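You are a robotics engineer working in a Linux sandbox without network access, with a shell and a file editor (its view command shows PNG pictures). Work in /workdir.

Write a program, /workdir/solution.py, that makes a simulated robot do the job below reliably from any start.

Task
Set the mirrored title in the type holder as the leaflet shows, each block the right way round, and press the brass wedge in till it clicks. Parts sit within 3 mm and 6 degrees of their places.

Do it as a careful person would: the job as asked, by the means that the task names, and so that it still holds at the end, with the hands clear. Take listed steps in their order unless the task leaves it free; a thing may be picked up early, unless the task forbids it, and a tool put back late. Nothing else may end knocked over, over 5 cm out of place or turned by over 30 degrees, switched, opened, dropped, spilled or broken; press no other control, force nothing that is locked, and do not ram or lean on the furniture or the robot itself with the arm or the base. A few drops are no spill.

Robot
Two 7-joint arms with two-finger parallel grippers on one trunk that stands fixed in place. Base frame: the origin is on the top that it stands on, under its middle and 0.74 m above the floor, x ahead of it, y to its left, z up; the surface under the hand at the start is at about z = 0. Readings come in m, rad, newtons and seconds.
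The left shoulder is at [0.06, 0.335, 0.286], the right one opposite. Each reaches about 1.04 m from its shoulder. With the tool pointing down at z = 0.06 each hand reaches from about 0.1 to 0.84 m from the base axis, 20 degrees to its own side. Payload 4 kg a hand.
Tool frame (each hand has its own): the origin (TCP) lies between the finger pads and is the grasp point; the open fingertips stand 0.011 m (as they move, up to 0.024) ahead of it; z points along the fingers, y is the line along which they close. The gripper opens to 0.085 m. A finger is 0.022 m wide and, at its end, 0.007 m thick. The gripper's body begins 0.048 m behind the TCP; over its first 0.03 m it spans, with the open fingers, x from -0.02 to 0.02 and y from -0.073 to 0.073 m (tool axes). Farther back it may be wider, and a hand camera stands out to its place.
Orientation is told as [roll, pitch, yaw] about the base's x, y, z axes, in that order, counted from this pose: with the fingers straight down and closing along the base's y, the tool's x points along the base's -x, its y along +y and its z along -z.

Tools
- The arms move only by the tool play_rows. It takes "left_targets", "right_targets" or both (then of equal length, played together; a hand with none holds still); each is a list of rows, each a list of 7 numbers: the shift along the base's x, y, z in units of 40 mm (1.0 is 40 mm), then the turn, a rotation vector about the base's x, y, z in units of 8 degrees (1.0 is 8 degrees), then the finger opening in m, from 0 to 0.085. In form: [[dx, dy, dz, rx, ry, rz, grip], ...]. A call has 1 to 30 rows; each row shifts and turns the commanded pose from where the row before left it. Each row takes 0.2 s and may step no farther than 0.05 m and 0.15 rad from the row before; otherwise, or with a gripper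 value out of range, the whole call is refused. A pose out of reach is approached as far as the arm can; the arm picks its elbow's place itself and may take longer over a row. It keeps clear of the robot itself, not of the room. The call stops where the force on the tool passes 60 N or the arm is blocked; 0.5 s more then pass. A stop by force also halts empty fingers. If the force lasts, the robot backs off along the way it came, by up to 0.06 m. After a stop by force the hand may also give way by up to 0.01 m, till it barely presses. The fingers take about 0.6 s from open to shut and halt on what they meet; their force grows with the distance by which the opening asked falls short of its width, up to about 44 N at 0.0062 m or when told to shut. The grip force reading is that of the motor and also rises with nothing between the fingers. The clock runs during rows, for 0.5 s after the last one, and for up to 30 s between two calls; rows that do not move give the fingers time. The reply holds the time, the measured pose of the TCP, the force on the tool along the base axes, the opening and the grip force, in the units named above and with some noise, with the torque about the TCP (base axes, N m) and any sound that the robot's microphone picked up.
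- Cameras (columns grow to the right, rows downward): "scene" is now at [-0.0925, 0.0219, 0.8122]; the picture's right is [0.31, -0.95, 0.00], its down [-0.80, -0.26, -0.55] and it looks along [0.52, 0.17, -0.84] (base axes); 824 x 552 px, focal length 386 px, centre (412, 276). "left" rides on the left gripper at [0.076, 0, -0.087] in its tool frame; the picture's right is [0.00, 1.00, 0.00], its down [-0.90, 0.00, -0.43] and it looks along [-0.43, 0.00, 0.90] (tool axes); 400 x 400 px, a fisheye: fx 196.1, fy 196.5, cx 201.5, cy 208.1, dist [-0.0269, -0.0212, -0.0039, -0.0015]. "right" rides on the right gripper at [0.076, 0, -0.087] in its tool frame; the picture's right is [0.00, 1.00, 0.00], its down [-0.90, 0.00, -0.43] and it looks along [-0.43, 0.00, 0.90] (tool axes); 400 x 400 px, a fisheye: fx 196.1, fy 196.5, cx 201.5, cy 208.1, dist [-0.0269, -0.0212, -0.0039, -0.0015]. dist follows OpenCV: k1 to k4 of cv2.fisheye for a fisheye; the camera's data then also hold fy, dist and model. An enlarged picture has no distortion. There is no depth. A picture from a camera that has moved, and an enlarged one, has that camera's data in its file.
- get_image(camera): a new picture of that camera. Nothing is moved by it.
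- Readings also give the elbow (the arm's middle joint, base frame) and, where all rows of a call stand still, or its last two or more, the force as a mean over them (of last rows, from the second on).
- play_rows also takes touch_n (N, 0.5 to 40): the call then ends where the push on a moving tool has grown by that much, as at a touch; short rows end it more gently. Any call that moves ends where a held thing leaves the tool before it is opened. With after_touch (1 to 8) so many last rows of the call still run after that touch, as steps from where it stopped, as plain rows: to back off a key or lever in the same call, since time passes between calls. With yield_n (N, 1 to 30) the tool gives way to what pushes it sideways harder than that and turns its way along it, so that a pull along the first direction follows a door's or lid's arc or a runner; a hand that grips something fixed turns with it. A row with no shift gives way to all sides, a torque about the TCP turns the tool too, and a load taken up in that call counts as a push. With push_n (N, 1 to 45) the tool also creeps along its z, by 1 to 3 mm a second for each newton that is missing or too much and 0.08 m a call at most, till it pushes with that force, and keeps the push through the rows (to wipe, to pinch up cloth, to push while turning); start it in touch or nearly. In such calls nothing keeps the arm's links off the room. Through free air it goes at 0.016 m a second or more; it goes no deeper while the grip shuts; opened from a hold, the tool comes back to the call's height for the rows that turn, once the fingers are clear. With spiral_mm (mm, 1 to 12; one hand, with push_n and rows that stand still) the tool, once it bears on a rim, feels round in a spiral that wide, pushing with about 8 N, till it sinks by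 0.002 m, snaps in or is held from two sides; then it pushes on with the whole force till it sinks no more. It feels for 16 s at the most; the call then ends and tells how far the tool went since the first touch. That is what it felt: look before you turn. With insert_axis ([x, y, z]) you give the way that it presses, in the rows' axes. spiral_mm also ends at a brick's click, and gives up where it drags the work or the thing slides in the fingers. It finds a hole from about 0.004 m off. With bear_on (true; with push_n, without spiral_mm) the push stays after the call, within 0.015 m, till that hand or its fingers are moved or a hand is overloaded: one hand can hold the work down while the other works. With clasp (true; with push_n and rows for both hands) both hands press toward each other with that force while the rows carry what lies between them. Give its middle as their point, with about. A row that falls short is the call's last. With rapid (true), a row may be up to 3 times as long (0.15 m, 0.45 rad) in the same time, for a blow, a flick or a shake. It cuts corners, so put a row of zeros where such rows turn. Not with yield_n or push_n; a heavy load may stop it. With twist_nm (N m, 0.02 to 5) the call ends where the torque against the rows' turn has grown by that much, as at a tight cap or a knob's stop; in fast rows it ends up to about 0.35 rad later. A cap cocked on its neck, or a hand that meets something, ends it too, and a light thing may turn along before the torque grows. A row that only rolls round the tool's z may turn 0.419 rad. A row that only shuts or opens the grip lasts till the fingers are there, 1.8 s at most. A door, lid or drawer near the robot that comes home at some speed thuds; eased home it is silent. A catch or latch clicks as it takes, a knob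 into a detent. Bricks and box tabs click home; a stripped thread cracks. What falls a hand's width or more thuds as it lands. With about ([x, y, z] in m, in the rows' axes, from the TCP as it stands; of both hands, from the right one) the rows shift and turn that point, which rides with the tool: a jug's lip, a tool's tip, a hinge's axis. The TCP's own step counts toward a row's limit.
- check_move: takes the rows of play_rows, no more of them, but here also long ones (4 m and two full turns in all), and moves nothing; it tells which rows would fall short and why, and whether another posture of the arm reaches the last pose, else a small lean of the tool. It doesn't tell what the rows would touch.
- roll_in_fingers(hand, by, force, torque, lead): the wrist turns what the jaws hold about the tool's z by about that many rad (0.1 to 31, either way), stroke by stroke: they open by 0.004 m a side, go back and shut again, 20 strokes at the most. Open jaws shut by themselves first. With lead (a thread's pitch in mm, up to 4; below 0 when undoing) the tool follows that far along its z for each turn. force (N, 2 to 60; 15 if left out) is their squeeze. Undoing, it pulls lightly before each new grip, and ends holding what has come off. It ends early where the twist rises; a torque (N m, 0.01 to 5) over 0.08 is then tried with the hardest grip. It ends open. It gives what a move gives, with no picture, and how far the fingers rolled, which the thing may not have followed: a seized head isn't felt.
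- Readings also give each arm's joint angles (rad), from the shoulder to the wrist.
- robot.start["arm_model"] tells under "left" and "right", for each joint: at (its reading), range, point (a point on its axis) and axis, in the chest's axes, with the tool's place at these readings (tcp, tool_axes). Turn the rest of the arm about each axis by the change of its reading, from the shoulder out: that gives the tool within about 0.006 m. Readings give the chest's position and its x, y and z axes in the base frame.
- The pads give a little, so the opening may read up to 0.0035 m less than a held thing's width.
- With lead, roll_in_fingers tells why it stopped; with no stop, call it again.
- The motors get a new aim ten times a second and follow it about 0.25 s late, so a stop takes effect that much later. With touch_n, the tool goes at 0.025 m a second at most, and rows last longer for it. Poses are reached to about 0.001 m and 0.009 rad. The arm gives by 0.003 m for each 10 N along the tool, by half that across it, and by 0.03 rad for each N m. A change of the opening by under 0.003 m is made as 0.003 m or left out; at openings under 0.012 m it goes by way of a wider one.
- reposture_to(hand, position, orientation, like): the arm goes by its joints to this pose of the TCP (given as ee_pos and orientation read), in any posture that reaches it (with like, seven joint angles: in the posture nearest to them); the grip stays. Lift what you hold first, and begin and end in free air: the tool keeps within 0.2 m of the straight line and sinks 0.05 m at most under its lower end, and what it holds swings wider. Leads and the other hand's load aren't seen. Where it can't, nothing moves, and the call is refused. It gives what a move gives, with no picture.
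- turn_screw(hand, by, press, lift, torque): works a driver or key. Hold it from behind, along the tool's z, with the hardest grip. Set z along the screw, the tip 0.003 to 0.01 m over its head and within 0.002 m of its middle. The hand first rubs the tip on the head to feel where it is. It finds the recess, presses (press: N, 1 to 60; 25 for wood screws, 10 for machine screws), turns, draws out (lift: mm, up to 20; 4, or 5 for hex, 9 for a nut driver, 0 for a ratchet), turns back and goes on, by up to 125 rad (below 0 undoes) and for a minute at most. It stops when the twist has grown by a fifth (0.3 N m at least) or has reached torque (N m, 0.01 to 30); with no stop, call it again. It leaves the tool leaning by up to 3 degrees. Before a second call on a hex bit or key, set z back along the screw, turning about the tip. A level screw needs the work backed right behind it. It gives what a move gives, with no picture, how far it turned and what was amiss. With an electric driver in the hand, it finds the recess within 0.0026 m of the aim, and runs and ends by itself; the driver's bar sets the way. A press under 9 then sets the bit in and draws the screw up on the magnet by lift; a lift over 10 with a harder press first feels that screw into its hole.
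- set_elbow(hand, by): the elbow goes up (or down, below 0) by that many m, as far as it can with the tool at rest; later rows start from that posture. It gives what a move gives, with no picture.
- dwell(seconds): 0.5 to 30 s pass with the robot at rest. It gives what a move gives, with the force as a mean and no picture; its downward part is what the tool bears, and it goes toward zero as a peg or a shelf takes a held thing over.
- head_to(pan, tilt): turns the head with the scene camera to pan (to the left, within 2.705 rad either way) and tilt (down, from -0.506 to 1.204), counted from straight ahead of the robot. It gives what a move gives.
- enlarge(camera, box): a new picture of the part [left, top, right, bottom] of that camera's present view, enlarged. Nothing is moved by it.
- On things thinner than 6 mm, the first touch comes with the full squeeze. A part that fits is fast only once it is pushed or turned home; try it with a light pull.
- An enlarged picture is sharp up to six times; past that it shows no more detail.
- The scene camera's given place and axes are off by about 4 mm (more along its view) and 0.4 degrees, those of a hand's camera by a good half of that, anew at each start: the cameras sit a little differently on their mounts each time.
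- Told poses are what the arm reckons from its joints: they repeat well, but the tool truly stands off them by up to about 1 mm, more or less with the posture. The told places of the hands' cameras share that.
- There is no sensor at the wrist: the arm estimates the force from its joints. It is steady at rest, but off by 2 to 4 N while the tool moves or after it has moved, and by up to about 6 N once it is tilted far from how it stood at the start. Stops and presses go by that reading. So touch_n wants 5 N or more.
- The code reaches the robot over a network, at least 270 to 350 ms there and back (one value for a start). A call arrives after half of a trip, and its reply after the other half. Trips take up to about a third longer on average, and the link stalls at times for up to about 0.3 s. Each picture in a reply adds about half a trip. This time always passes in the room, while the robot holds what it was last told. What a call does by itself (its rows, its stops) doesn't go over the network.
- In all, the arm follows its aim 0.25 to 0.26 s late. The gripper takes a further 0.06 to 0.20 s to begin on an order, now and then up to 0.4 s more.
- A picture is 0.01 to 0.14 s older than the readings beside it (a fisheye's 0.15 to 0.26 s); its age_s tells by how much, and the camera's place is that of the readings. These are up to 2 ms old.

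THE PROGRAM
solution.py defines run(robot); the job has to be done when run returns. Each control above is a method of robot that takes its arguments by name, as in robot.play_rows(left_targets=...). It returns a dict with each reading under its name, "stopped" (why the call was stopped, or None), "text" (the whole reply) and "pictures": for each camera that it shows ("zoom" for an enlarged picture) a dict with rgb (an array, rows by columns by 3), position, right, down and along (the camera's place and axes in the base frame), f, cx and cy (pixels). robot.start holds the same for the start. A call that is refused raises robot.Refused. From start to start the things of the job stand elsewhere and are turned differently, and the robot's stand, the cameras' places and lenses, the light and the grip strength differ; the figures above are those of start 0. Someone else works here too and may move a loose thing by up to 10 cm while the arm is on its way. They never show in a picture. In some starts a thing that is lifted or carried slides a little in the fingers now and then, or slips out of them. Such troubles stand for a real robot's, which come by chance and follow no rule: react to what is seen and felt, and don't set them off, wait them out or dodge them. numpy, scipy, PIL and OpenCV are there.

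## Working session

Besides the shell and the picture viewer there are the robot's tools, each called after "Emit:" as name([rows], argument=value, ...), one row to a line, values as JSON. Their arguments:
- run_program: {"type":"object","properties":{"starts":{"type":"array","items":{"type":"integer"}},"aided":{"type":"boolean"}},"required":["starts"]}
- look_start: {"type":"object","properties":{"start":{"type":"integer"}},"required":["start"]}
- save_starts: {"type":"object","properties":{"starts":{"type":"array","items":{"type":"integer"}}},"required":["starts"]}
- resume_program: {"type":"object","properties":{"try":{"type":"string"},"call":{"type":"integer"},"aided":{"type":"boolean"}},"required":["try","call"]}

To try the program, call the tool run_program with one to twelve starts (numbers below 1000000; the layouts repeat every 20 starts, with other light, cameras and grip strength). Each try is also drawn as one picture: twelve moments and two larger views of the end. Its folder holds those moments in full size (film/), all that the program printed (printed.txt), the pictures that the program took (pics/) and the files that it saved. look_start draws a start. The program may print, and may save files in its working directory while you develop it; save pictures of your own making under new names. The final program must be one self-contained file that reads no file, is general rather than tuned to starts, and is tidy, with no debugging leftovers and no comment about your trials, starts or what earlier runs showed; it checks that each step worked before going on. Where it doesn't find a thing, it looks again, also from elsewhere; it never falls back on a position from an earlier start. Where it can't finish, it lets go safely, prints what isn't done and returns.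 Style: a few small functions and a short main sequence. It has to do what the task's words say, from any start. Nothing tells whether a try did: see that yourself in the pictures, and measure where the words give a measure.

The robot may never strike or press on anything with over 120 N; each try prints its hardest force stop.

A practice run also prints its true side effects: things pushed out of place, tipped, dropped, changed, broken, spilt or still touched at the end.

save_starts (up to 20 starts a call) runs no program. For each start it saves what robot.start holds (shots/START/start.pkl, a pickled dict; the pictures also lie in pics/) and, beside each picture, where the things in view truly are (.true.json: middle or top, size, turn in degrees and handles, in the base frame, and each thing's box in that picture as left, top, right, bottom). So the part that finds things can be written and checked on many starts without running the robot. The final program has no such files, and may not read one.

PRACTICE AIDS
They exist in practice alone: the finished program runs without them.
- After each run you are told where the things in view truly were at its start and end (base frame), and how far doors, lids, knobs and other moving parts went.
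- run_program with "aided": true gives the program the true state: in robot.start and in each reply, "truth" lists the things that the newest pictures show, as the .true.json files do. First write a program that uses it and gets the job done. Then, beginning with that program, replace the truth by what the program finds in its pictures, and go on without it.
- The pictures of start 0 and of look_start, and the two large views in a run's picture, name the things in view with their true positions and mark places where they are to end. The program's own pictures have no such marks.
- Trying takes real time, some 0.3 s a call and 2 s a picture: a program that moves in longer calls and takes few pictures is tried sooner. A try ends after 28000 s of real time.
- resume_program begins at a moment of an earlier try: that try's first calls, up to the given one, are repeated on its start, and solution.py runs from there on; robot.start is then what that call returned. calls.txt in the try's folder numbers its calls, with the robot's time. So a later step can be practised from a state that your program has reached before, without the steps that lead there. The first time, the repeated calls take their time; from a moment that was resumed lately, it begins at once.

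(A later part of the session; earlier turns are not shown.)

View /workdir/v/m0.png

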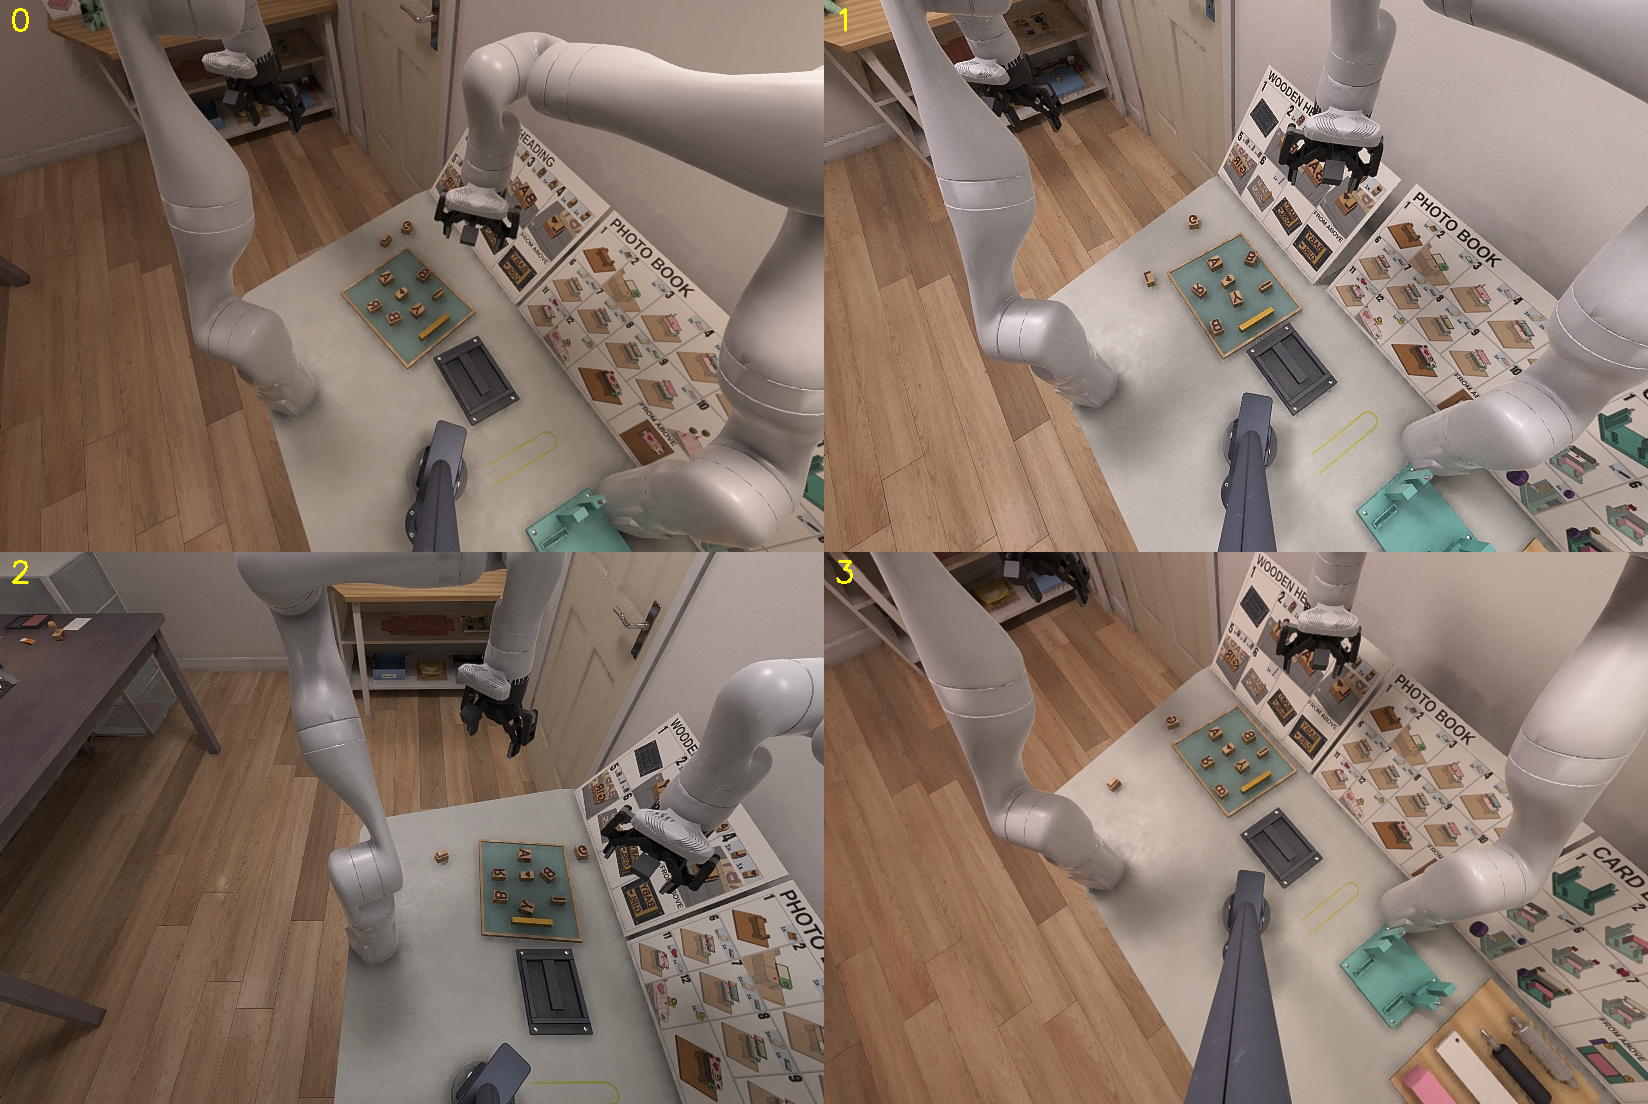

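View /workdir/v/m3.png

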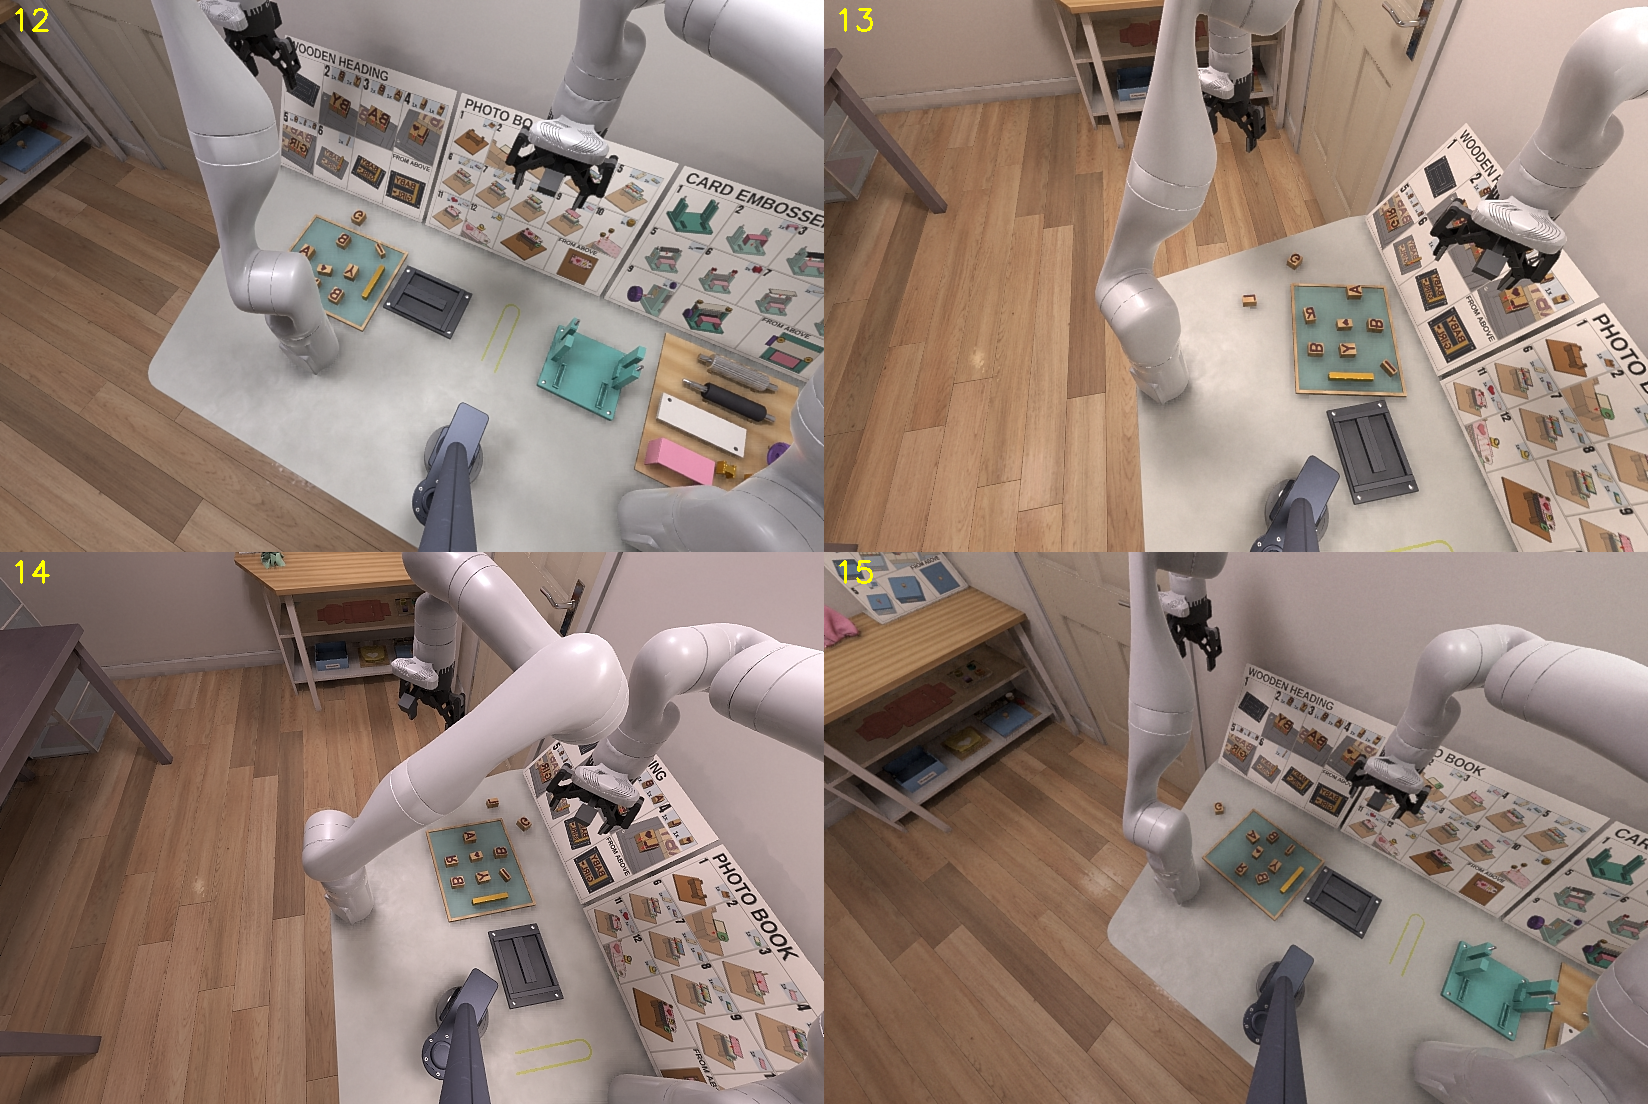

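View /workdir/v/m2.png

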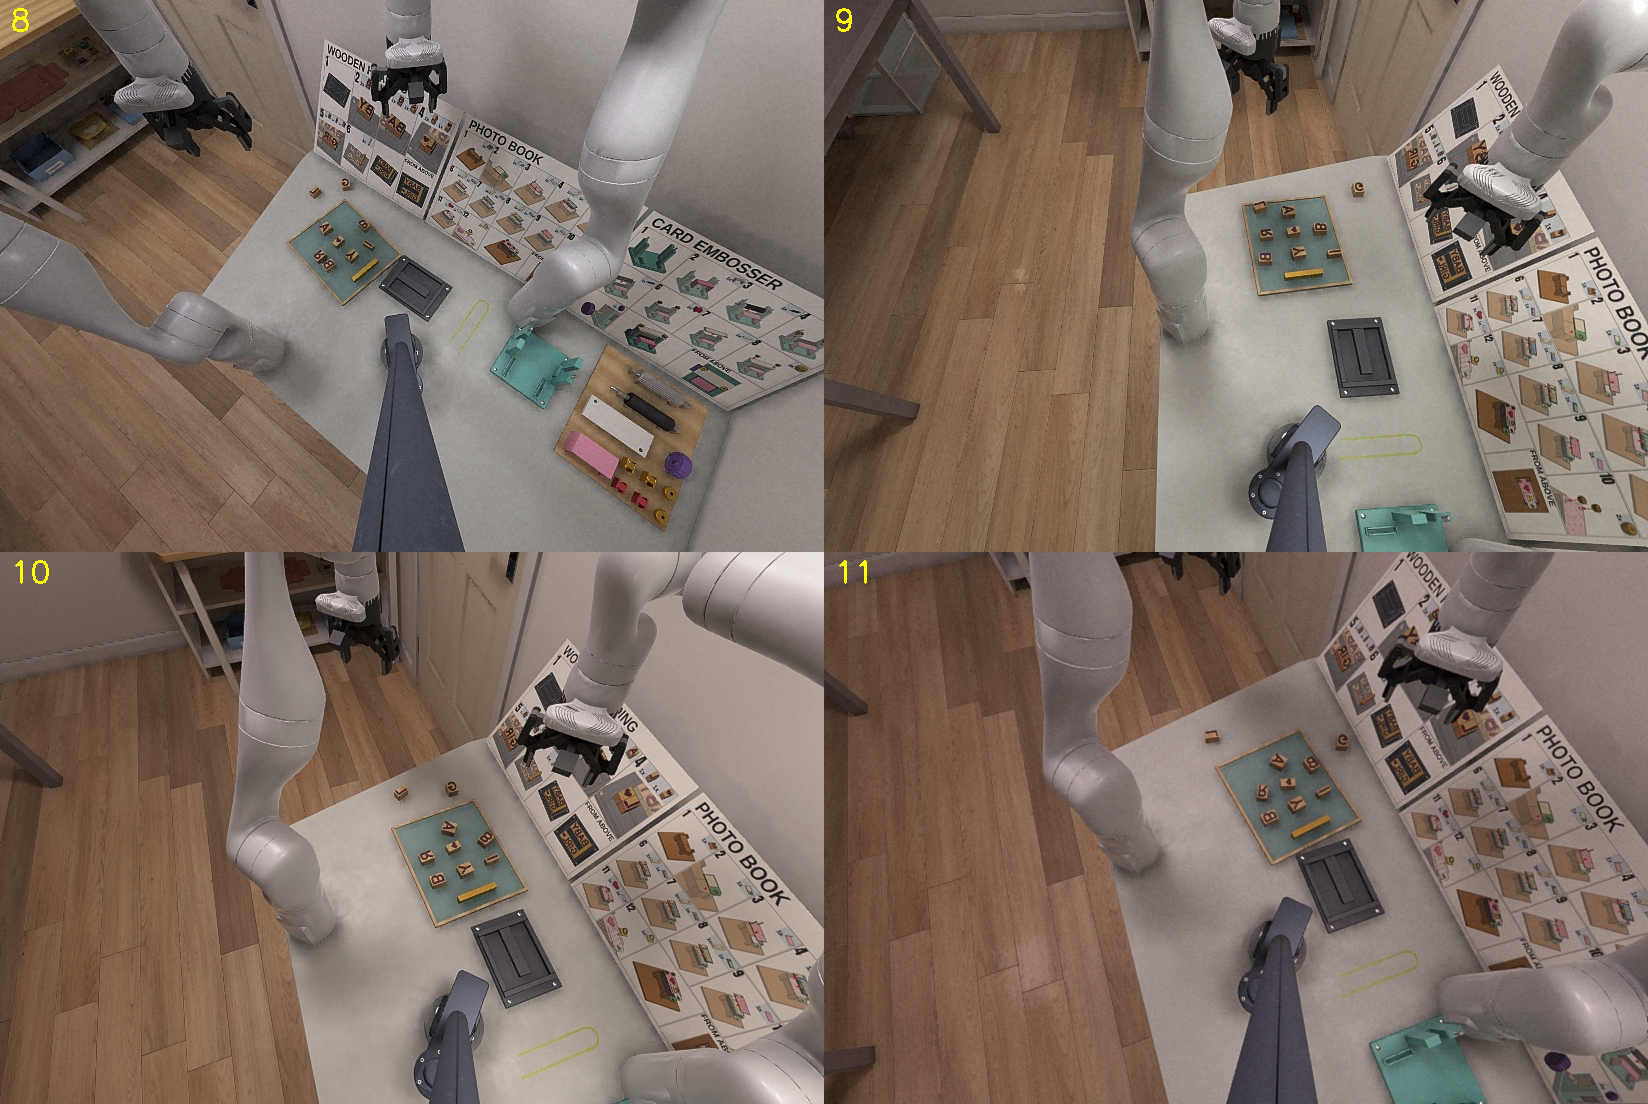

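```bash
cd /workdir; cat > solution.py <<'E'
import numpy as np, cv2
def run(robot):
    for n,b in dict(a=[275,30,375,130],b=[345,50,455,160],c=[270,105,370,205],d=[335,130,445,230],e=[375,255,485,345],f=[285,195,415,335]).items():
        r=robot.enlarge(camera='scene',box=b)
        p=r['pictures']['zoom']
        print(n,{k:(v.shape if k=='rgb' else v) for k,v in p.items()})
        print(r['text'])
    r=robot.enlarge(camera='left',box=[100,100,300,300])
    p=r['pictures']['zoom']
    print({k:(v.shape if k=='rgb' else v) for k,v in p.items()})
    r=robot.enlarge(camera='right',box=[0,0,400,400])
    p=r['pictures']['zoom']
    print({k:(v.shape if k=='rgb' else v) for k,v in p.items()})
E
```

```text
(no output)
```

Emit:
run_program(starts=[12], aided=true)

```text
start 12: the program ran to its end; ended at 4 s after 8 calls; force stops 0; side effects: none; picture: runs/002_start12/film.png
truly, at the start (base frame, m): type block middle [0.239, 0.353, 0.018], turned 94.0 degrees; type block middle [0.302, 0.412, 0.018], turned -93.0 degrees; type block middle [0.237, 0.469, 0.018], turned -91.0 degrees; type block middle [0.175, 0.352, 0.018], turned -91.0 degrees; type block middle [0.217, 0.407, 0.018], turned 15.0 degrees; type block middle [0.15, 0.597, 0.012], turned -90.0 degrees; type block middle [0.174, 0.41, 0.018], turned 92.0 degrees; type block middle [0.317, 0.324, 0.018], turned 145.0 degrees; type block middle [0.379, 0.418, 0.012], turned 86.0 degrees; locking wedge middle [0.24, 0.297, 0.017], turned -89.0 degrees; leaflet middle [0.534, 0.49, 0.133], turned -90.0 degrees; leaflet middle [0.534, 0.06, 0.133], turned -90.0 degrees; tie ribbon middle [0.264, 0.005, 0.001]; type board middle [0.238, 0.391, 0.005], turned -89.0 degrees
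truly, at the end (base frame, m): type block middle [0.239, 0.353, 0.018], turned 94.0 degrees; type block middle [0.302, 0.412, 0.018], turned -93.0 degrees; type block middle [0.237, 0.469, 0.018], turned -91.0 degrees; type block middle [0.175, 0.352, 0.018], turned -91.0 degrees; type block middle [0.217, 0.407, 0.018], turned 15.0 degrees; type block middle [0.15, 0.597, 0.012], turned -90.0 degrees; type block middle [0.174, 0.41, 0.018], turned 92.0 degrees; type block middle [0.317, 0.324, 0.018], turned 145.0 degrees; type block middle [0.379, 0.418, 0.012], turned 86.0 degrees; locking wedge middle [0.24, 0.297, 0.017], turned -89.0 degrees; leaflet middle [0.534, 0.49, 0.133], turned -90.0 degrees; leaflet middle [0.534, 0.06, 0.133], turned -90.0 degrees; tie ribbon middle [0.264, 0.005, 0.001]; type board middle [0.238, 0.391, 0.005], turned -89.0 degrees
a {'position': array([-0.1014,  0.0301,  0.807 ]), 'right': array([ 0.4565, -0.8897,  0.    ]), 'down': array([-0.7794, -0.3999, -0.4824]), 'along': array([ 0.4292,  0.2202, -0.876 ]), 'f': 2291.9, 'cx': 892.2, 'cy': 1357.9, 'age_s': 0.028, 'rgb': (552, 824, 3)}
5.52 times; it has an f, cx and cy of its own
b {'position': array([-0.1014,  0.0301,  0.807 ]), 'right': array([ 0.4565, -0.8897,  0.    ]), 'down': array([-0.7794, -0.3999, -0.4824]), 'along': array([ 0.4292,  0.2202, -0.876 ]), 'f': 2083.6, 'cx': 472.2, 'cy': 1134.1, 'age_s': 0.039, 'rgb': (552, 824, 3)}
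5.02 times; it has an f, cx and cy of its own
c {'position': array([-0.1014,  0.0301,  0.807 ]), 'right': array([ 0.4565, -0.8897,  0.    ]), 'down': array([-0.7794, -0.3999, -0.4824]), 'along': array([ 0.4292,  0.2202, -0.876 ]), 'f': 2291.9, 'cx': 919.8, 'cy': 943.9, 'age_s': 0.027, 'rgb': (552, 824, 3)}
5.52 times; it has an f, cx and cy of its own
d {'position': array([-0.1014,  0.0301,  0.807 ]), 'right': array([ 0.4565, -0.8897,  0.    ]), 'down': array([-0.7794, -0.3999, -0.4824]), 'along': array([ 0.4292,  0.2202, -0.876 ]), 'f': 2291.9, 'cx': 533.4, 'cy': 805.9, 'age_s': 0.025, 'rgb': (552, 824, 3)}
5.52 times; it has an f, cx and cy of its own
e {'position': array([-0.1014,  0.0301,  0.807 ]), 'right': array([ 0.4565, -0.8897,  0.    ]), 'down': array([-0.7794, -0.3999, -0.4824]), 'along': array([ 0.4292,  0.2202, -0.876 ]), 'f': 2546.6, 'cx': 301.6, 'cy': 128.8, 'age_s': 0.043, 'rgb': (552, 824, 3)}
6.13 times; it has an f, cx and cy of its own
f {'position': array([-0.1014,  0.0301,  0.807 ]), 'right': array([ 0.4565, -0.8897,  0.    ]), 'down': array([-0.7794, -0.3999, -0.4824]), 'along': array([ 0.4292,  0.2202, -0.876 ]), 'f': 1637.1, 'cx': 656.5, 'cy': 319.4, 'age_s': 0.04, 'rgb': (552, 824, 3)}
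3.94 times; it has an f, cx and cy of its own
{'position': array([0.3566, 0.615 , 0.3713]), 'right': array([3.e-04, 1.e+00, 6.e-04]), 'down': array([ 9.031e-01, -5.000e-04,  4.295e-01]), 'along': array([ 4.295e-01,  3.000e-04, -9.031e-01]), 'f': 304.2, 'cx': 203.7, 'cy': 220.2, 'age_s': 0.213, 'rgb': (400, 400, 3)}
{'position': array([0.2976, 0.0347, 0.4022]), 'right': array([5.e-04, 1.e+00, 7.e-04]), 'down': array([ 9.027e-01, -7.000e-04,  4.301e-01]), 'along': array([ 4.301e-01,  5.000e-04, -9.027e-01]), 'f': 93.2, 'cx': 199.8, 'cy': 199.8, 'age_s': 0.199, 'rgb': (400, 400, 3)}
```

```bash
cd /workdir; ls -R runs/002_start12 | head -60; cat runs/002_start12/calls.txt; cat runs/002_start12/pics/*.true.json | head -c 1500; python -c "
import cv2,numpy as np,glob
fs=sorted(glob.glob('runs/002_start12/pics/*zoom*.png'));print(fs)
ims=[cv2.imread(f) for f in fs[:6]]
cv2.imwrite('v/a.png',np.vstack([np.hstack(ims[:2]),np.hstack(ims[2:4])]))
cv2.imwrite('v/b.png',np.hstack(ims[4:6]))
"
```

```text
runs/002_start12:
calls.txt
film
film.png
pics
printed.txt
solution.py

runs/002_start12/film:
00_0s.png
01_0s.png
02_0s.png
03_0s.png
04_0s.png
05_0s.png
06_4s.png
07_4s.png
08_4s.png
09_4s.png
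10_4s.png
11_4s.png

runs/002_start12/pics:
000_left.json
000_left.png
000_right.json
000_right.png
000_scene.json
000_scene.png
001_zoom.json
001_zoom.png
002_zoom.json
002_zoom.png
003_zoom.json
003_zoom.png
004_zoom.json
004_zoom.png
005_zoom.json
005_zoom.png
006_zoom.json
006_zoom.png
007_zoom.json
007_zoom.png
008_zoom.json
008_zoom.png
1 0.2 s enlarge
2 0.7 s enlarge
3 1.2 s enlarge
4 1.8 s enlarge
5 2.3 s enlarge
6 2.9 s enlarge
7 3.4 s enlarge
8 3.9 s enlarge
['runs/002_start12/pics/001_zoom.png', 'runs/002_start12/pics/002_zoom.png', 'runs/002_start12/pics/003_zoom.png', 'runs/002_start12/pics/004_zoom.png', 'runs/002_start12/pics/005_zoom.png', 'runs/002_start12/pics/006_zoom.png', 'runs/002_start12/pics/007_zoom.png', 'runs/002_start12/pics/008_zoom.png']cat: 'runs/002_start12/pics/*.true.json': No such file or directory
```

View /workdir/v/a.png

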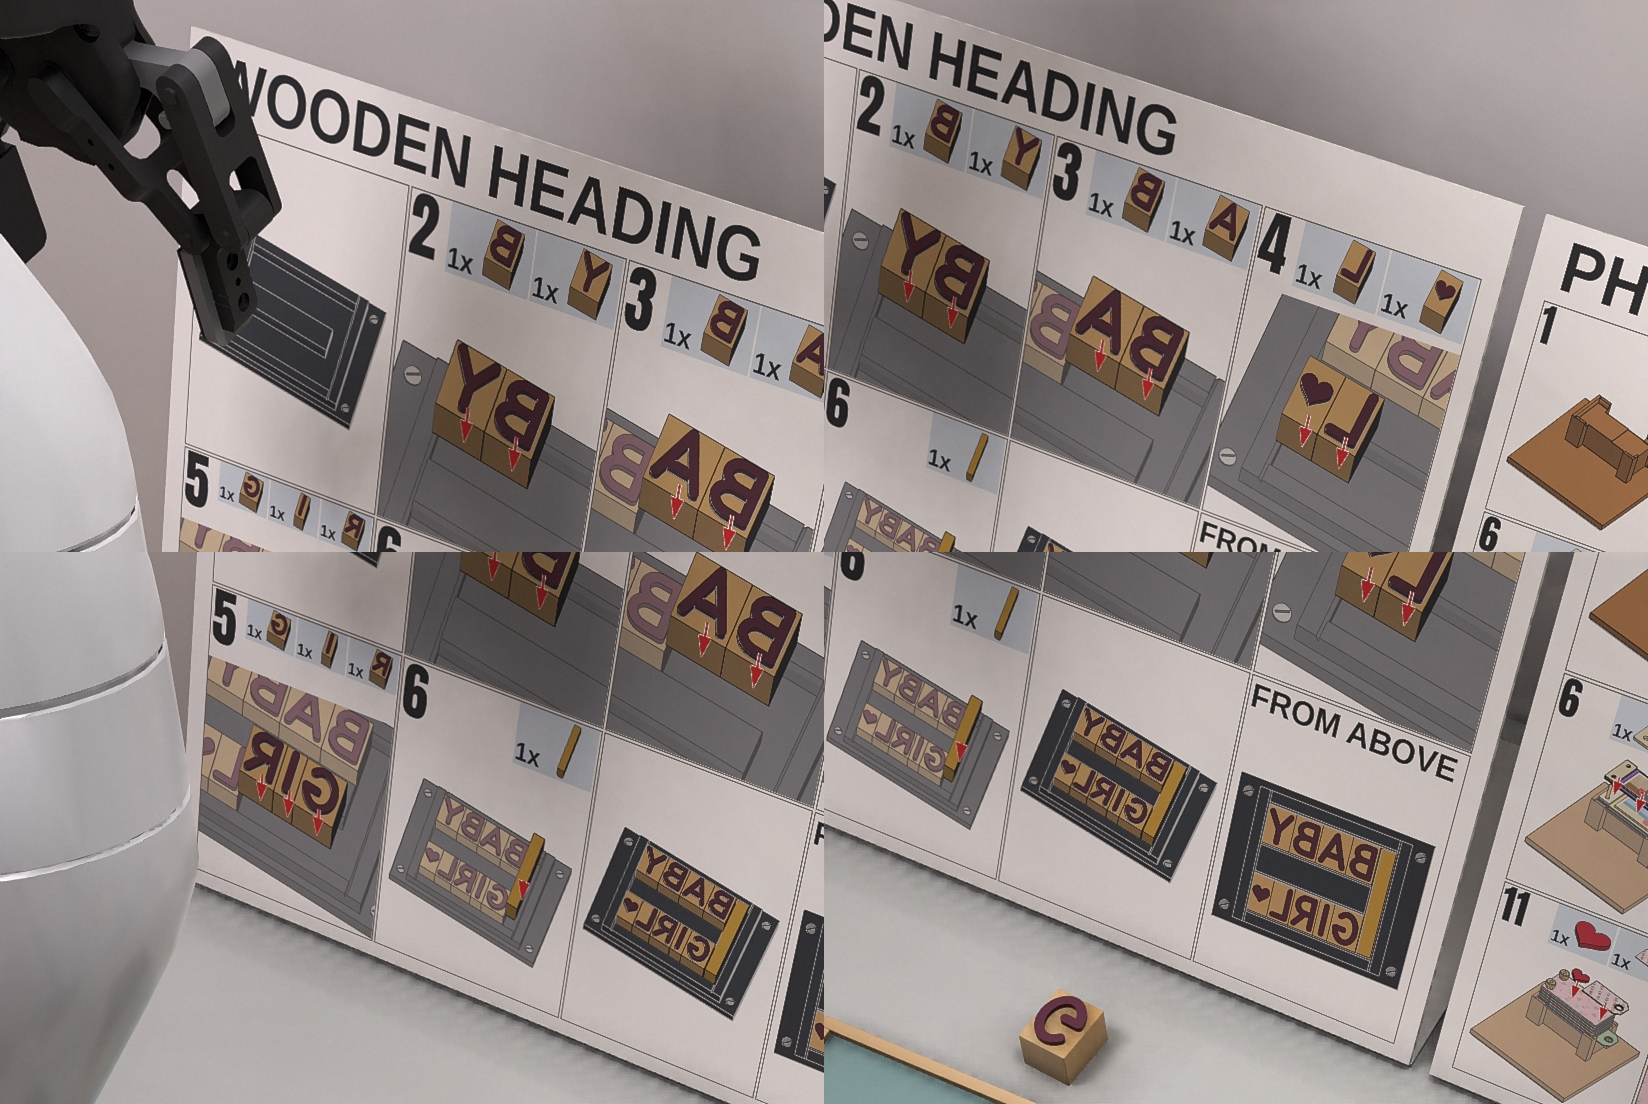

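View /workdir/v/b.png

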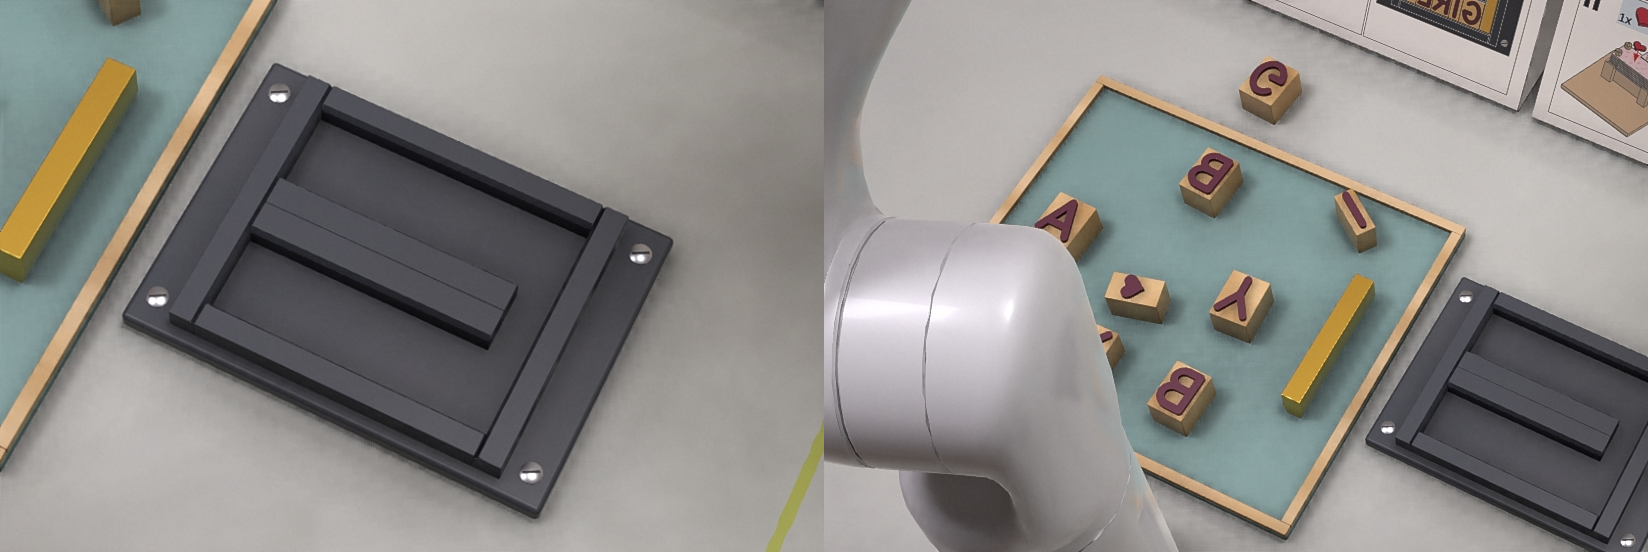

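View /workdir/runs/002_start12/film.png

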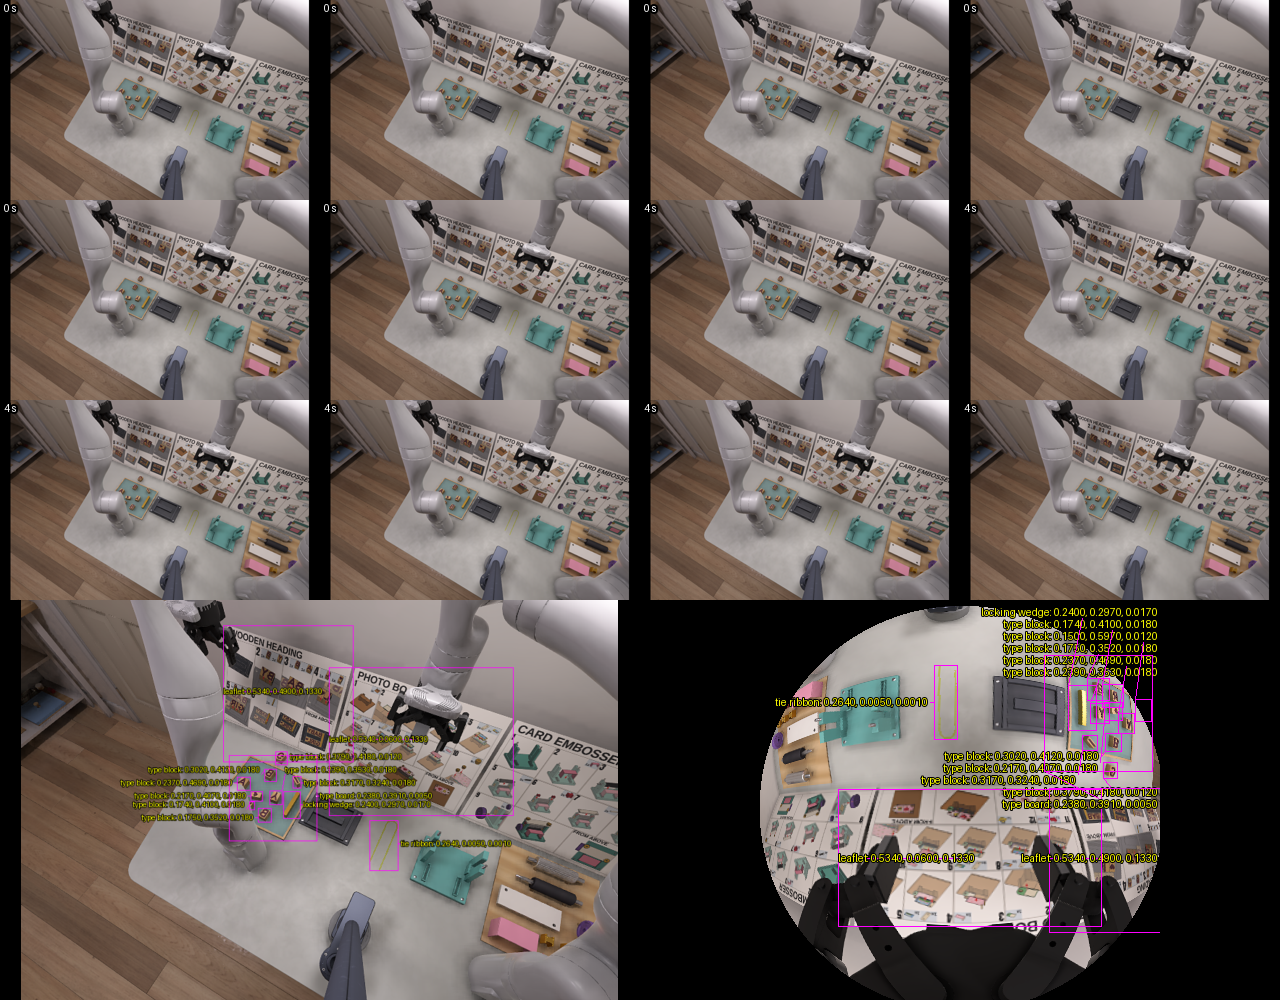

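Emit:
save_starts(starts=[20,21,22,23,24,25,26,27,28,29,30,31,32,33,34,35,36,37,38,39])

```text
shots/20: start.pkl, pics/000_scene.true.json, pics/000_right.true.json, pics/000_left.true.json
shots/21: start.pkl, pics/000_scene.true.json, pics/000_right.true.json, pics/000_left.true.json
shots/22: start.pkl, pics/000_scene.true.json, pics/000_right.true.json, pics/000_left.true.json
shots/23: start.pkl, pics/000_scene.true.json, pics/000_right.true.json, pics/000_left.true.json
shots/24: start.pkl, pics/000_scene.true.json, pics/000_right.true.json, pics/000_left.true.json
shots/25: start.pkl, pics/000_scene.true.json, pics/000_right.true.json, pics/000_left.true.json
shots/26: start.pkl, pics/000_scene.true.json, pics/000_right.true.json, pics/000_left.true.json
shots/27: start.pkl, pics/000_scene.true.json, pics/000_right.true.json, pics/000_left.true.json
shots/28: start.pkl, pics/000_scene.true.json, pics/000_right.true.json, pics/000_left.true.json
shots/29: start.pkl, pics/000_scene.true.json, pics/000_right.true.json, pics/000_left.true.json
shots/30: start.pkl, pics/000_scene.true.json, pics/000_right.true.json, pics/000_left.true.json
shots/31: start.pkl, pics/000_scene.true.json, pics/000_right.true.json, pics/000_left.true.json
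shots/32: start.pkl, pics/000_scene.true.json, pics/000_right.true.json, pics/000_left.true.json
shots/33: start.pkl, pics/000_scene.true.json, pics/000_right.true.json, pics/000_left.true.json
shots/34: start.pkl, pics/000_scene.true.json, pics/000_right.true.json, pics/000_left.true.json
shots/35: start.pkl, pics/000_scene.true.json, pics/000_right.true.json, pics/000_left.true.json
shots/36: start.pkl, pics/000_scene.true.json, pics/000_right.true.json, pics/000_left.true.json
shots/37: start.pkl, pics/000_scene.true.json, pics/000_right.true.json, pics/000_left.true.json
shots/38: start.pkl, pics/000_scene.true.json, pics/000_right.true.json, pics/000_left.true.json
shots/39: start.pkl, pics/000_scene.true.json, pics/000_right.true.json, pics/000_left.true.json
```

```bash
cd /workdir; python -c "
import json,pickle,numpy as np
N='Y B A B H L R I G'.split()
for i in [0,20,12,32]+list(range(1,20)):
    t=json.load(open(f'shots/{i}/pics/000_scene.true.json'))['things']
    b=[x for x in t if x['name']=='type block']
    print(i,' '.join('%s(%.2f,%.2f,%d|%.2f,%.2f)'%(n,*x['centre'][:2],x['yaw'],np.hypot(x['centre'][0]-.06,x['centre'][1]-.33),np.hypot(x['centre'][0]-.06,x['centre'][1]+.33)) for n,x in zip(N,b)))
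"
```

```text
0 Y(0.31,0.14,61|0.32,0.53) B(0.41,0.15,-106|0.39,0.60) A(0.37,0.24,-124|0.33,0.65) B(0.28,0.18,-138|0.26,0.56) H(0.34,0.19,-118|0.32,0.59) L(0.49,0.28,-104|0.43,0.74) R(0.29,0.24,-128|0.25,0.61) I(0.37,0.10,-121|0.38,0.53) G(0.55,0.24,86|0.49,0.75)
20 Y(0.31,0.14,62|0.32,0.53) B(0.41,0.15,-106|0.39,0.60) A(0.37,0.24,-123|0.33,0.65) B(0.28,0.18,-138|0.26,0.56) H(0.34,0.19,-117|0.32,0.59) L(0.49,0.28,-104|0.43,0.74) R(0.29,0.24,-128|0.25,0.61) I(0.37,0.10,-120|0.38,0.53) G(0.55,0.24,86|0.49,0.75)
12 Y(0.24,0.35,94|0.18,0.71) B(0.30,0.41,-93|0.26,0.78) A(0.24,0.47,-91|0.23,0.82) B(0.17,0.35,-91|0.12,0.69) H(0.22,0.41,15|0.17,0.75) L(0.15,0.60,-90|0.28,0.93) R(0.17,0.41,92|0.14,0.75) I(0.32,0.32,145|0.26,0.70) G(0.38,0.42,86|0.33,0.81)
32 Y(0.24,0.35,94|0.18,0.71) B(0.30,0.41,-93|0.26,0.78) A(0.24,0.47,-91|0.23,0.82) B(0.17,0.35,-91|0.12,0.69) H(0.22,0.41,15|0.17,0.75) L(0.15,0.60,-90|0.28,0.93) R(0.17,0.41,92|0.14,0.75) I(0.32,0.32,145|0.26,0.70) G(0.38,0.42,86|0.33,0.81)
1 Y(0.29,0.08,122|0.34,0.47) B(0.40,0.06,77|0.43,0.52) A(0.38,0.14,-138|0.37,0.57) B(0.22,0.11,-54|0.27,0.47) H(0.33,0.10,-132|0.35,0.51) L(0.31,0.29,123|0.25,0.67) R(0.30,0.17,149|0.29,0.55) I(0.34,0.02,-135|0.42,0.44) G(0.49,0.23,110|0.44,0.70)
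2 Y(0.34,0.15,21|0.34,0.55) B(0.44,0.16,-7|0.42,0.62) A(0.45,0.23,-142|0.40,0.68) B(0.32,0.20,-142|0.29,0.59) H(0.41,0.19,-136|0.37,0.63) L(0.31,0.37,-112|0.26,0.75) R(0.36,0.24,41|0.32,0.65) I(0.40,0.10,-139|0.41,0.55) G(0.56,0.14,141|0.54,0.68)
3 Y(0.35,0.06,47|0.40,0.49) B(0.44,0.05,-140|0.47,0.54) A(0.44,0.14,-138|0.43,0.60) B(0.28,0.10,138|0.32,0.48) H(0.40,0.10,-132|0.41,0.54) L(0.27,0.36,-121|0.21,0.72) R(0.35,0.14,45|0.35,0.55) I(0.40,0.01,-135|0.47,0.48) G(0.46,0.25,-148|0.41,0.71)
4 Y(0.37,0.08,27|0.40,0.51) B(0.47,0.09,-138|0.48,0.58) A(0.47,0.17,-136|0.43,0.65) B(0.34,0.13,-136|0.34,0.54) H(0.41,0.14,47|0.40,0.59) L(0.37,0.28,-39|0.32,0.69) R(0.38,0.20,-78|0.34,0.62) I(0.43,0.04,-133|0.47,0.53) G(0.55,0.23,169|0.50,0.74)
5 Y(0.30,0.08,-26|0.35,0.48) B(0.41,0.08,-114|0.43,0.54) A(0.38,0.16,-129|0.36,0.58) B(0.25,0.10,-129|0.30,0.47) H(0.34,0.11,-123|0.36,0.52) L(0.27,0.28,-94|0.22,0.65) R(0.29,0.15,54|0.29,0.53) I(0.35,0.03,-126|0.42,0.46) G(0.51,0.16,-114|0.48,0.67)
6 Y(0.26,0.10,63|0.30,0.48) B(0.35,0.12,-124|0.35,0.54) A(0.32,0.21,-122|0.29,0.60) B(0.21,0.14,-122|0.24,0.49) H(0.29,0.16,-116|0.29,0.54) L(0.50,0.19,4|0.47,0.68) R(0.24,0.19,61|0.23,0.55) I(0.32,0.07,-119|0.36,0.48) G(0.37,-0.02,157|0.47,0.43)
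7 Y(0.38,0.11,93|0.39,0.54) B(0.46,0.14,-134|0.44,0.62) A(0.44,0.23,-132|0.40,0.68) B(0.36,0.17,-104|0.34,0.59) H(0.41,0.19,-126|0.38,0.62) L(0.42,0.29,43|0.36,0.72) R(0.36,0.23,51|0.31,0.63) I(0.42,0.07,-52|0.45,0.54) G(0.53,0.31,49|0.47,0.79)
8 Y(0.28,0.10,37|0.32,0.48) B(0.36,0.05,124|0.41,0.49) A(0.37,0.16,-148|0.35,0.58) B(0.26,0.16,-151|0.26,0.53) H(0.32,0.13,-142|0.33,0.53) L(0.50,0.19,-139|0.47,0.68) R(0.29,0.18,35|0.27,0.56) I(0.30,0.05,136|0.37,0.45) G(0.52,0.10,-85|0.51,0.62)
9 Y(0.34,0.25,52|0.29,0.64) B(0.42,0.25,-135|0.37,0.69) A(0.41,0.34,-133|0.35,0.76) B(0.28,0.30,42|0.22,0.66) H(0.38,0.29,-127|0.32,0.70) L(0.38,0.40,60|0.33,0.79) R(0.33,0.34,50|0.27,0.72) I(0.39,0.19,48|0.36,0.62) G(0.59,0.25,134|0.53,0.79)
10 Y(0.29,0.09,51|0.33,0.48) B(0.38,0.08,69|0.40,0.52) A(0.37,0.16,-172|0.35,0.58) B(0.24,0.14,-134|0.26,0.50) H(0.33,0.14,-128|0.33,0.54) L(0.41,0.31,-113|0.35,0.73) R(0.28,0.18,49|0.27,0.55) I(0.34,0.05,-131|0.39,0.47) G(0.48,0.20,-48|0.44,0.68)
11 Y(0.28,0.08,56|0.33,0.46) B(0.38,0.09,-33|0.40,0.53) A(0.36,0.15,175|0.35,0.57) B(0.23,0.12,-129|0.27,0.48) H(0.32,0.11,-151|0.34,0.51) L(0.36,0.31,36|0.30,0.71) R(0.27,0.15,108|0.28,0.53) I(0.33,0.04,-126|0.40,0.46) G(0.47,0.05,109|0.49,0.55)
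12 Y(0.24,0.35,94|0.18,0.71) B(0.30,0.41,-93|0.26,0.78) A(0.24,0.47,-91|0.23,0.82) B(0.17,0.35,-91|0.12,0.69) H(0.22,0.41,15|0.17,0.75) L(0.15,0.60,-90|0.28,0.93) R(0.17,0.41,92|0.14,0.75) I(0.32,0.32,145|0.26,0.70) G(0.38,0.42,86|0.33,0.81)
13 Y(0.31,0.06,36|0.37,0.46) B(0.39,0.04,-151|0.44,0.49) A(0.44,0.11,35|0.44,0.58) B(0.27,0.11,-149|0.30,0.49) H(0.36,0.09,-143|0.38,0.52) L(0.30,0.29,40|0.24,0.66) R(0.34,0.16,-47|0.32,0.56) I(0.32,-0.02,159|0.44,0.40) G(0.45,0.26,84|0.39,0.71)
14 Y(0.29,0.11,49|0.31,0.50) B(0.37,0.11,-138|0.38,0.54) A(0.37,0.20,-136|0.33,0.61) B(0.24,0.15,-136|0.25,0.52) H(0.33,0.15,-130|0.32,0.55) L(0.50,0.20,-133|0.46,0.69) R(0.28,0.20,47|0.26,0.57) I(0.32,0.07,-23|0.37,0.48) G(0.49,0.10,159|0.49,0.61)
15 Y(0.23,0.16,86|0.24,0.52) B(0.30,0.21,-101|0.27,0.59) A(0.27,0.26,165|0.23,0.62) B(0.19,0.17,-125|0.21,0.51) H(0.24,0.22,-93|0.21,0.58) L(0.16,0.40,100|0.12,0.74) R(0.18,0.23,84|0.16,0.57) I(0.30,0.15,-96|0.30,0.54) G(0.30,0.39,136|0.24,0.76)
16 Y(0.27,0.12,51|0.29,0.50) B(0.34,0.11,-145|0.35,0.52) A(0.34,0.20,-143|0.31,0.60) B(0.21,0.18,-143|0.21,0.53) H(0.29,0.16,-137|0.29,0.55) L(0.41,0.30,-13|0.36,0.73) R(0.26,0.21,40|0.23,0.58) I(0.29,0.08,-140|0.34,0.47) G(0.55,0.14,-171|0.52,0.68)
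17 Y(0.41,0.17,50|0.39,0.61) B(0.51,0.16,151|0.48,0.66) A(0.49,0.26,-135|0.44,0.73) B(0.34,0.20,-101|0.31,0.60) H(0.47,0.20,-62|0.43,0.67) L(0.32,0.38,49|0.27,0.75) R(0.41,0.27,94|0.36,0.69) I(0.46,0.09,-20|0.47,0.58) G(0.54,0.21,-130|0.49,0.73)
18 Y(0.26,0.14,139|0.27,0.51) B(0.38,0.08,70|0.41,0.52) A(0.36,0.23,-136|0.31,0.64) B(0.23,0.18,28|0.23,0.54) H(0.34,0.13,61|0.34,0.54) L(0.31,0.28,-138|0.26,0.66) R(0.27,0.24,47|0.23,0.61) I(0.31,0.07,117|0.36,0.47) G(0.48,0.09,-165|0.48,0.59)
19 Y(0.26,0.10,57|0.30,0.48) B(0.35,0.11,-130|0.36,0.53) A(0.33,0.20,-128|0.30,0.59) B(0.21,0.14,-128|0.24,0.50) H(0.30,0.15,-122|0.30,0.54) L(0.42,0.28,139|0.36,0.71) R(0.25,0.19,55|0.23,0.55) I(0.31,0.04,-132|0.38,0.45) G(0.52,0.13,118|0.50,0.65)
```

```bash
cd /workdir; cat > util.py <<'E'
import numpy as np, json, cv2, pickle
def load(path):
    c=json.load(open(path.replace('.png','.json')))
    c={k:(np.array(v) if isinstance(v,list) else v) for k,v in c.items()}
    c['rgb']=cv2.imread(path)[:,:,::-1].copy()
    return c
def ray(c,u,v):
    return c['along']+c['right']*(u-c['cx'])/c['f']+c['down']*(v-c['cy'])/c['f']
def hit(c,u,v,z):
    d=ray(c,u,v); return c['position']+d*(z-c['position'][2])/d[2]
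def proj(c,P):
    d=np.asarray(P)-c['position']; z=d@c['along']
    return np.stack([c['cx']+c['f']*(d@c['right'])/z,c['cy']+c['f']*(d@c['down'])/z],-1)
def top(c,x0,x1,y0,y1,z,res):
    xs=np.arange(x1,x0,-res); ys=np.arange(y1,y0,-res)
    X,Y=np.meshgrid(xs,ys,indexing='ij')
    uv=proj(c,np.stack([X,Y,np.full_like(X,z)],-1)).astype('f4')
    return cv2.remap(c['rgb'],uv[...,0],uv[...,1],cv2.INTER_LINEAR)
def save(p,rgb): cv2.imwrite(p,np.ascontiguousarray(rgb[:,:,::-1]) if rgb.ndim==3 else rgb)
E
python -c "
from util import *
c=load('runs/002_start12/pics/005_zoom.png')
for n,(u,v,z) in dict(s1=(279,93,.006),s2=(640,254,.006),s3=(531,472,.006),s4=(157,296,.006),p1=(275,64,.005),p2=(673,240,.005),p3=(539,511,.005),p4=(123,316,.005),i1=(329,91,.015),i2=(603,211,.015),i3=(481,437,.015),i4=(207,304,.015),m1=(280,178,.015),m2=(517,286,.015),m3=(490,335,.015),m4=(254,221,.015)).items(): print(n,np.round(hit(c,u,v,z)*1000,1))
ims=[]
for i in range(20):
    c=load(f'shots/{i}/pics/000_scene.png')
    im=top(c,-.1,.7,-.3,.7,0.005,.0025).copy(); cv2.putText(im,str(i),(5,25),0,1,(255,255,0),2)
    for x in np.arange(0,.7,.1):
        for y in np.arange(-.2,.7,.1): cv2.circle(im,(int((.7-y)/.0025),int((.7-x)/.0025)),1,(255,0,0) if abs(x)>.01 and abs(y)>.01 else (0,0,255),-1)
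    ims.append(im)
save('v/a.png',np.vstack([np.hstack(ims[k:k+4]) for k in range(0,20,4)]))
"
```

```text
s1 [300.5 245.5   6. ]
s2 [300.6 103.4   6. ]
s3 [209.5 103.4   6. ]
s4 [209.3 245.8   6. ]
p1 [311.1 252.6   5. ]
p2 [311.4  95.3   5. ]
p3 [198.6  95.4   5. ]
p4 [197.7 252.9   5. ]
i1 [304.9 227.5  15. ]
i2 [305.5 120.7  15. ]
i3 [209.7 122.6  15. ]
i4 [211.  226.7  15. ]
m1 [265.6 226.9  15. ]
m2 [265.6 135.3  15. ]
m3 [244.7 135.7  15. ]
m4 [246.5 227.2  15. ]
```

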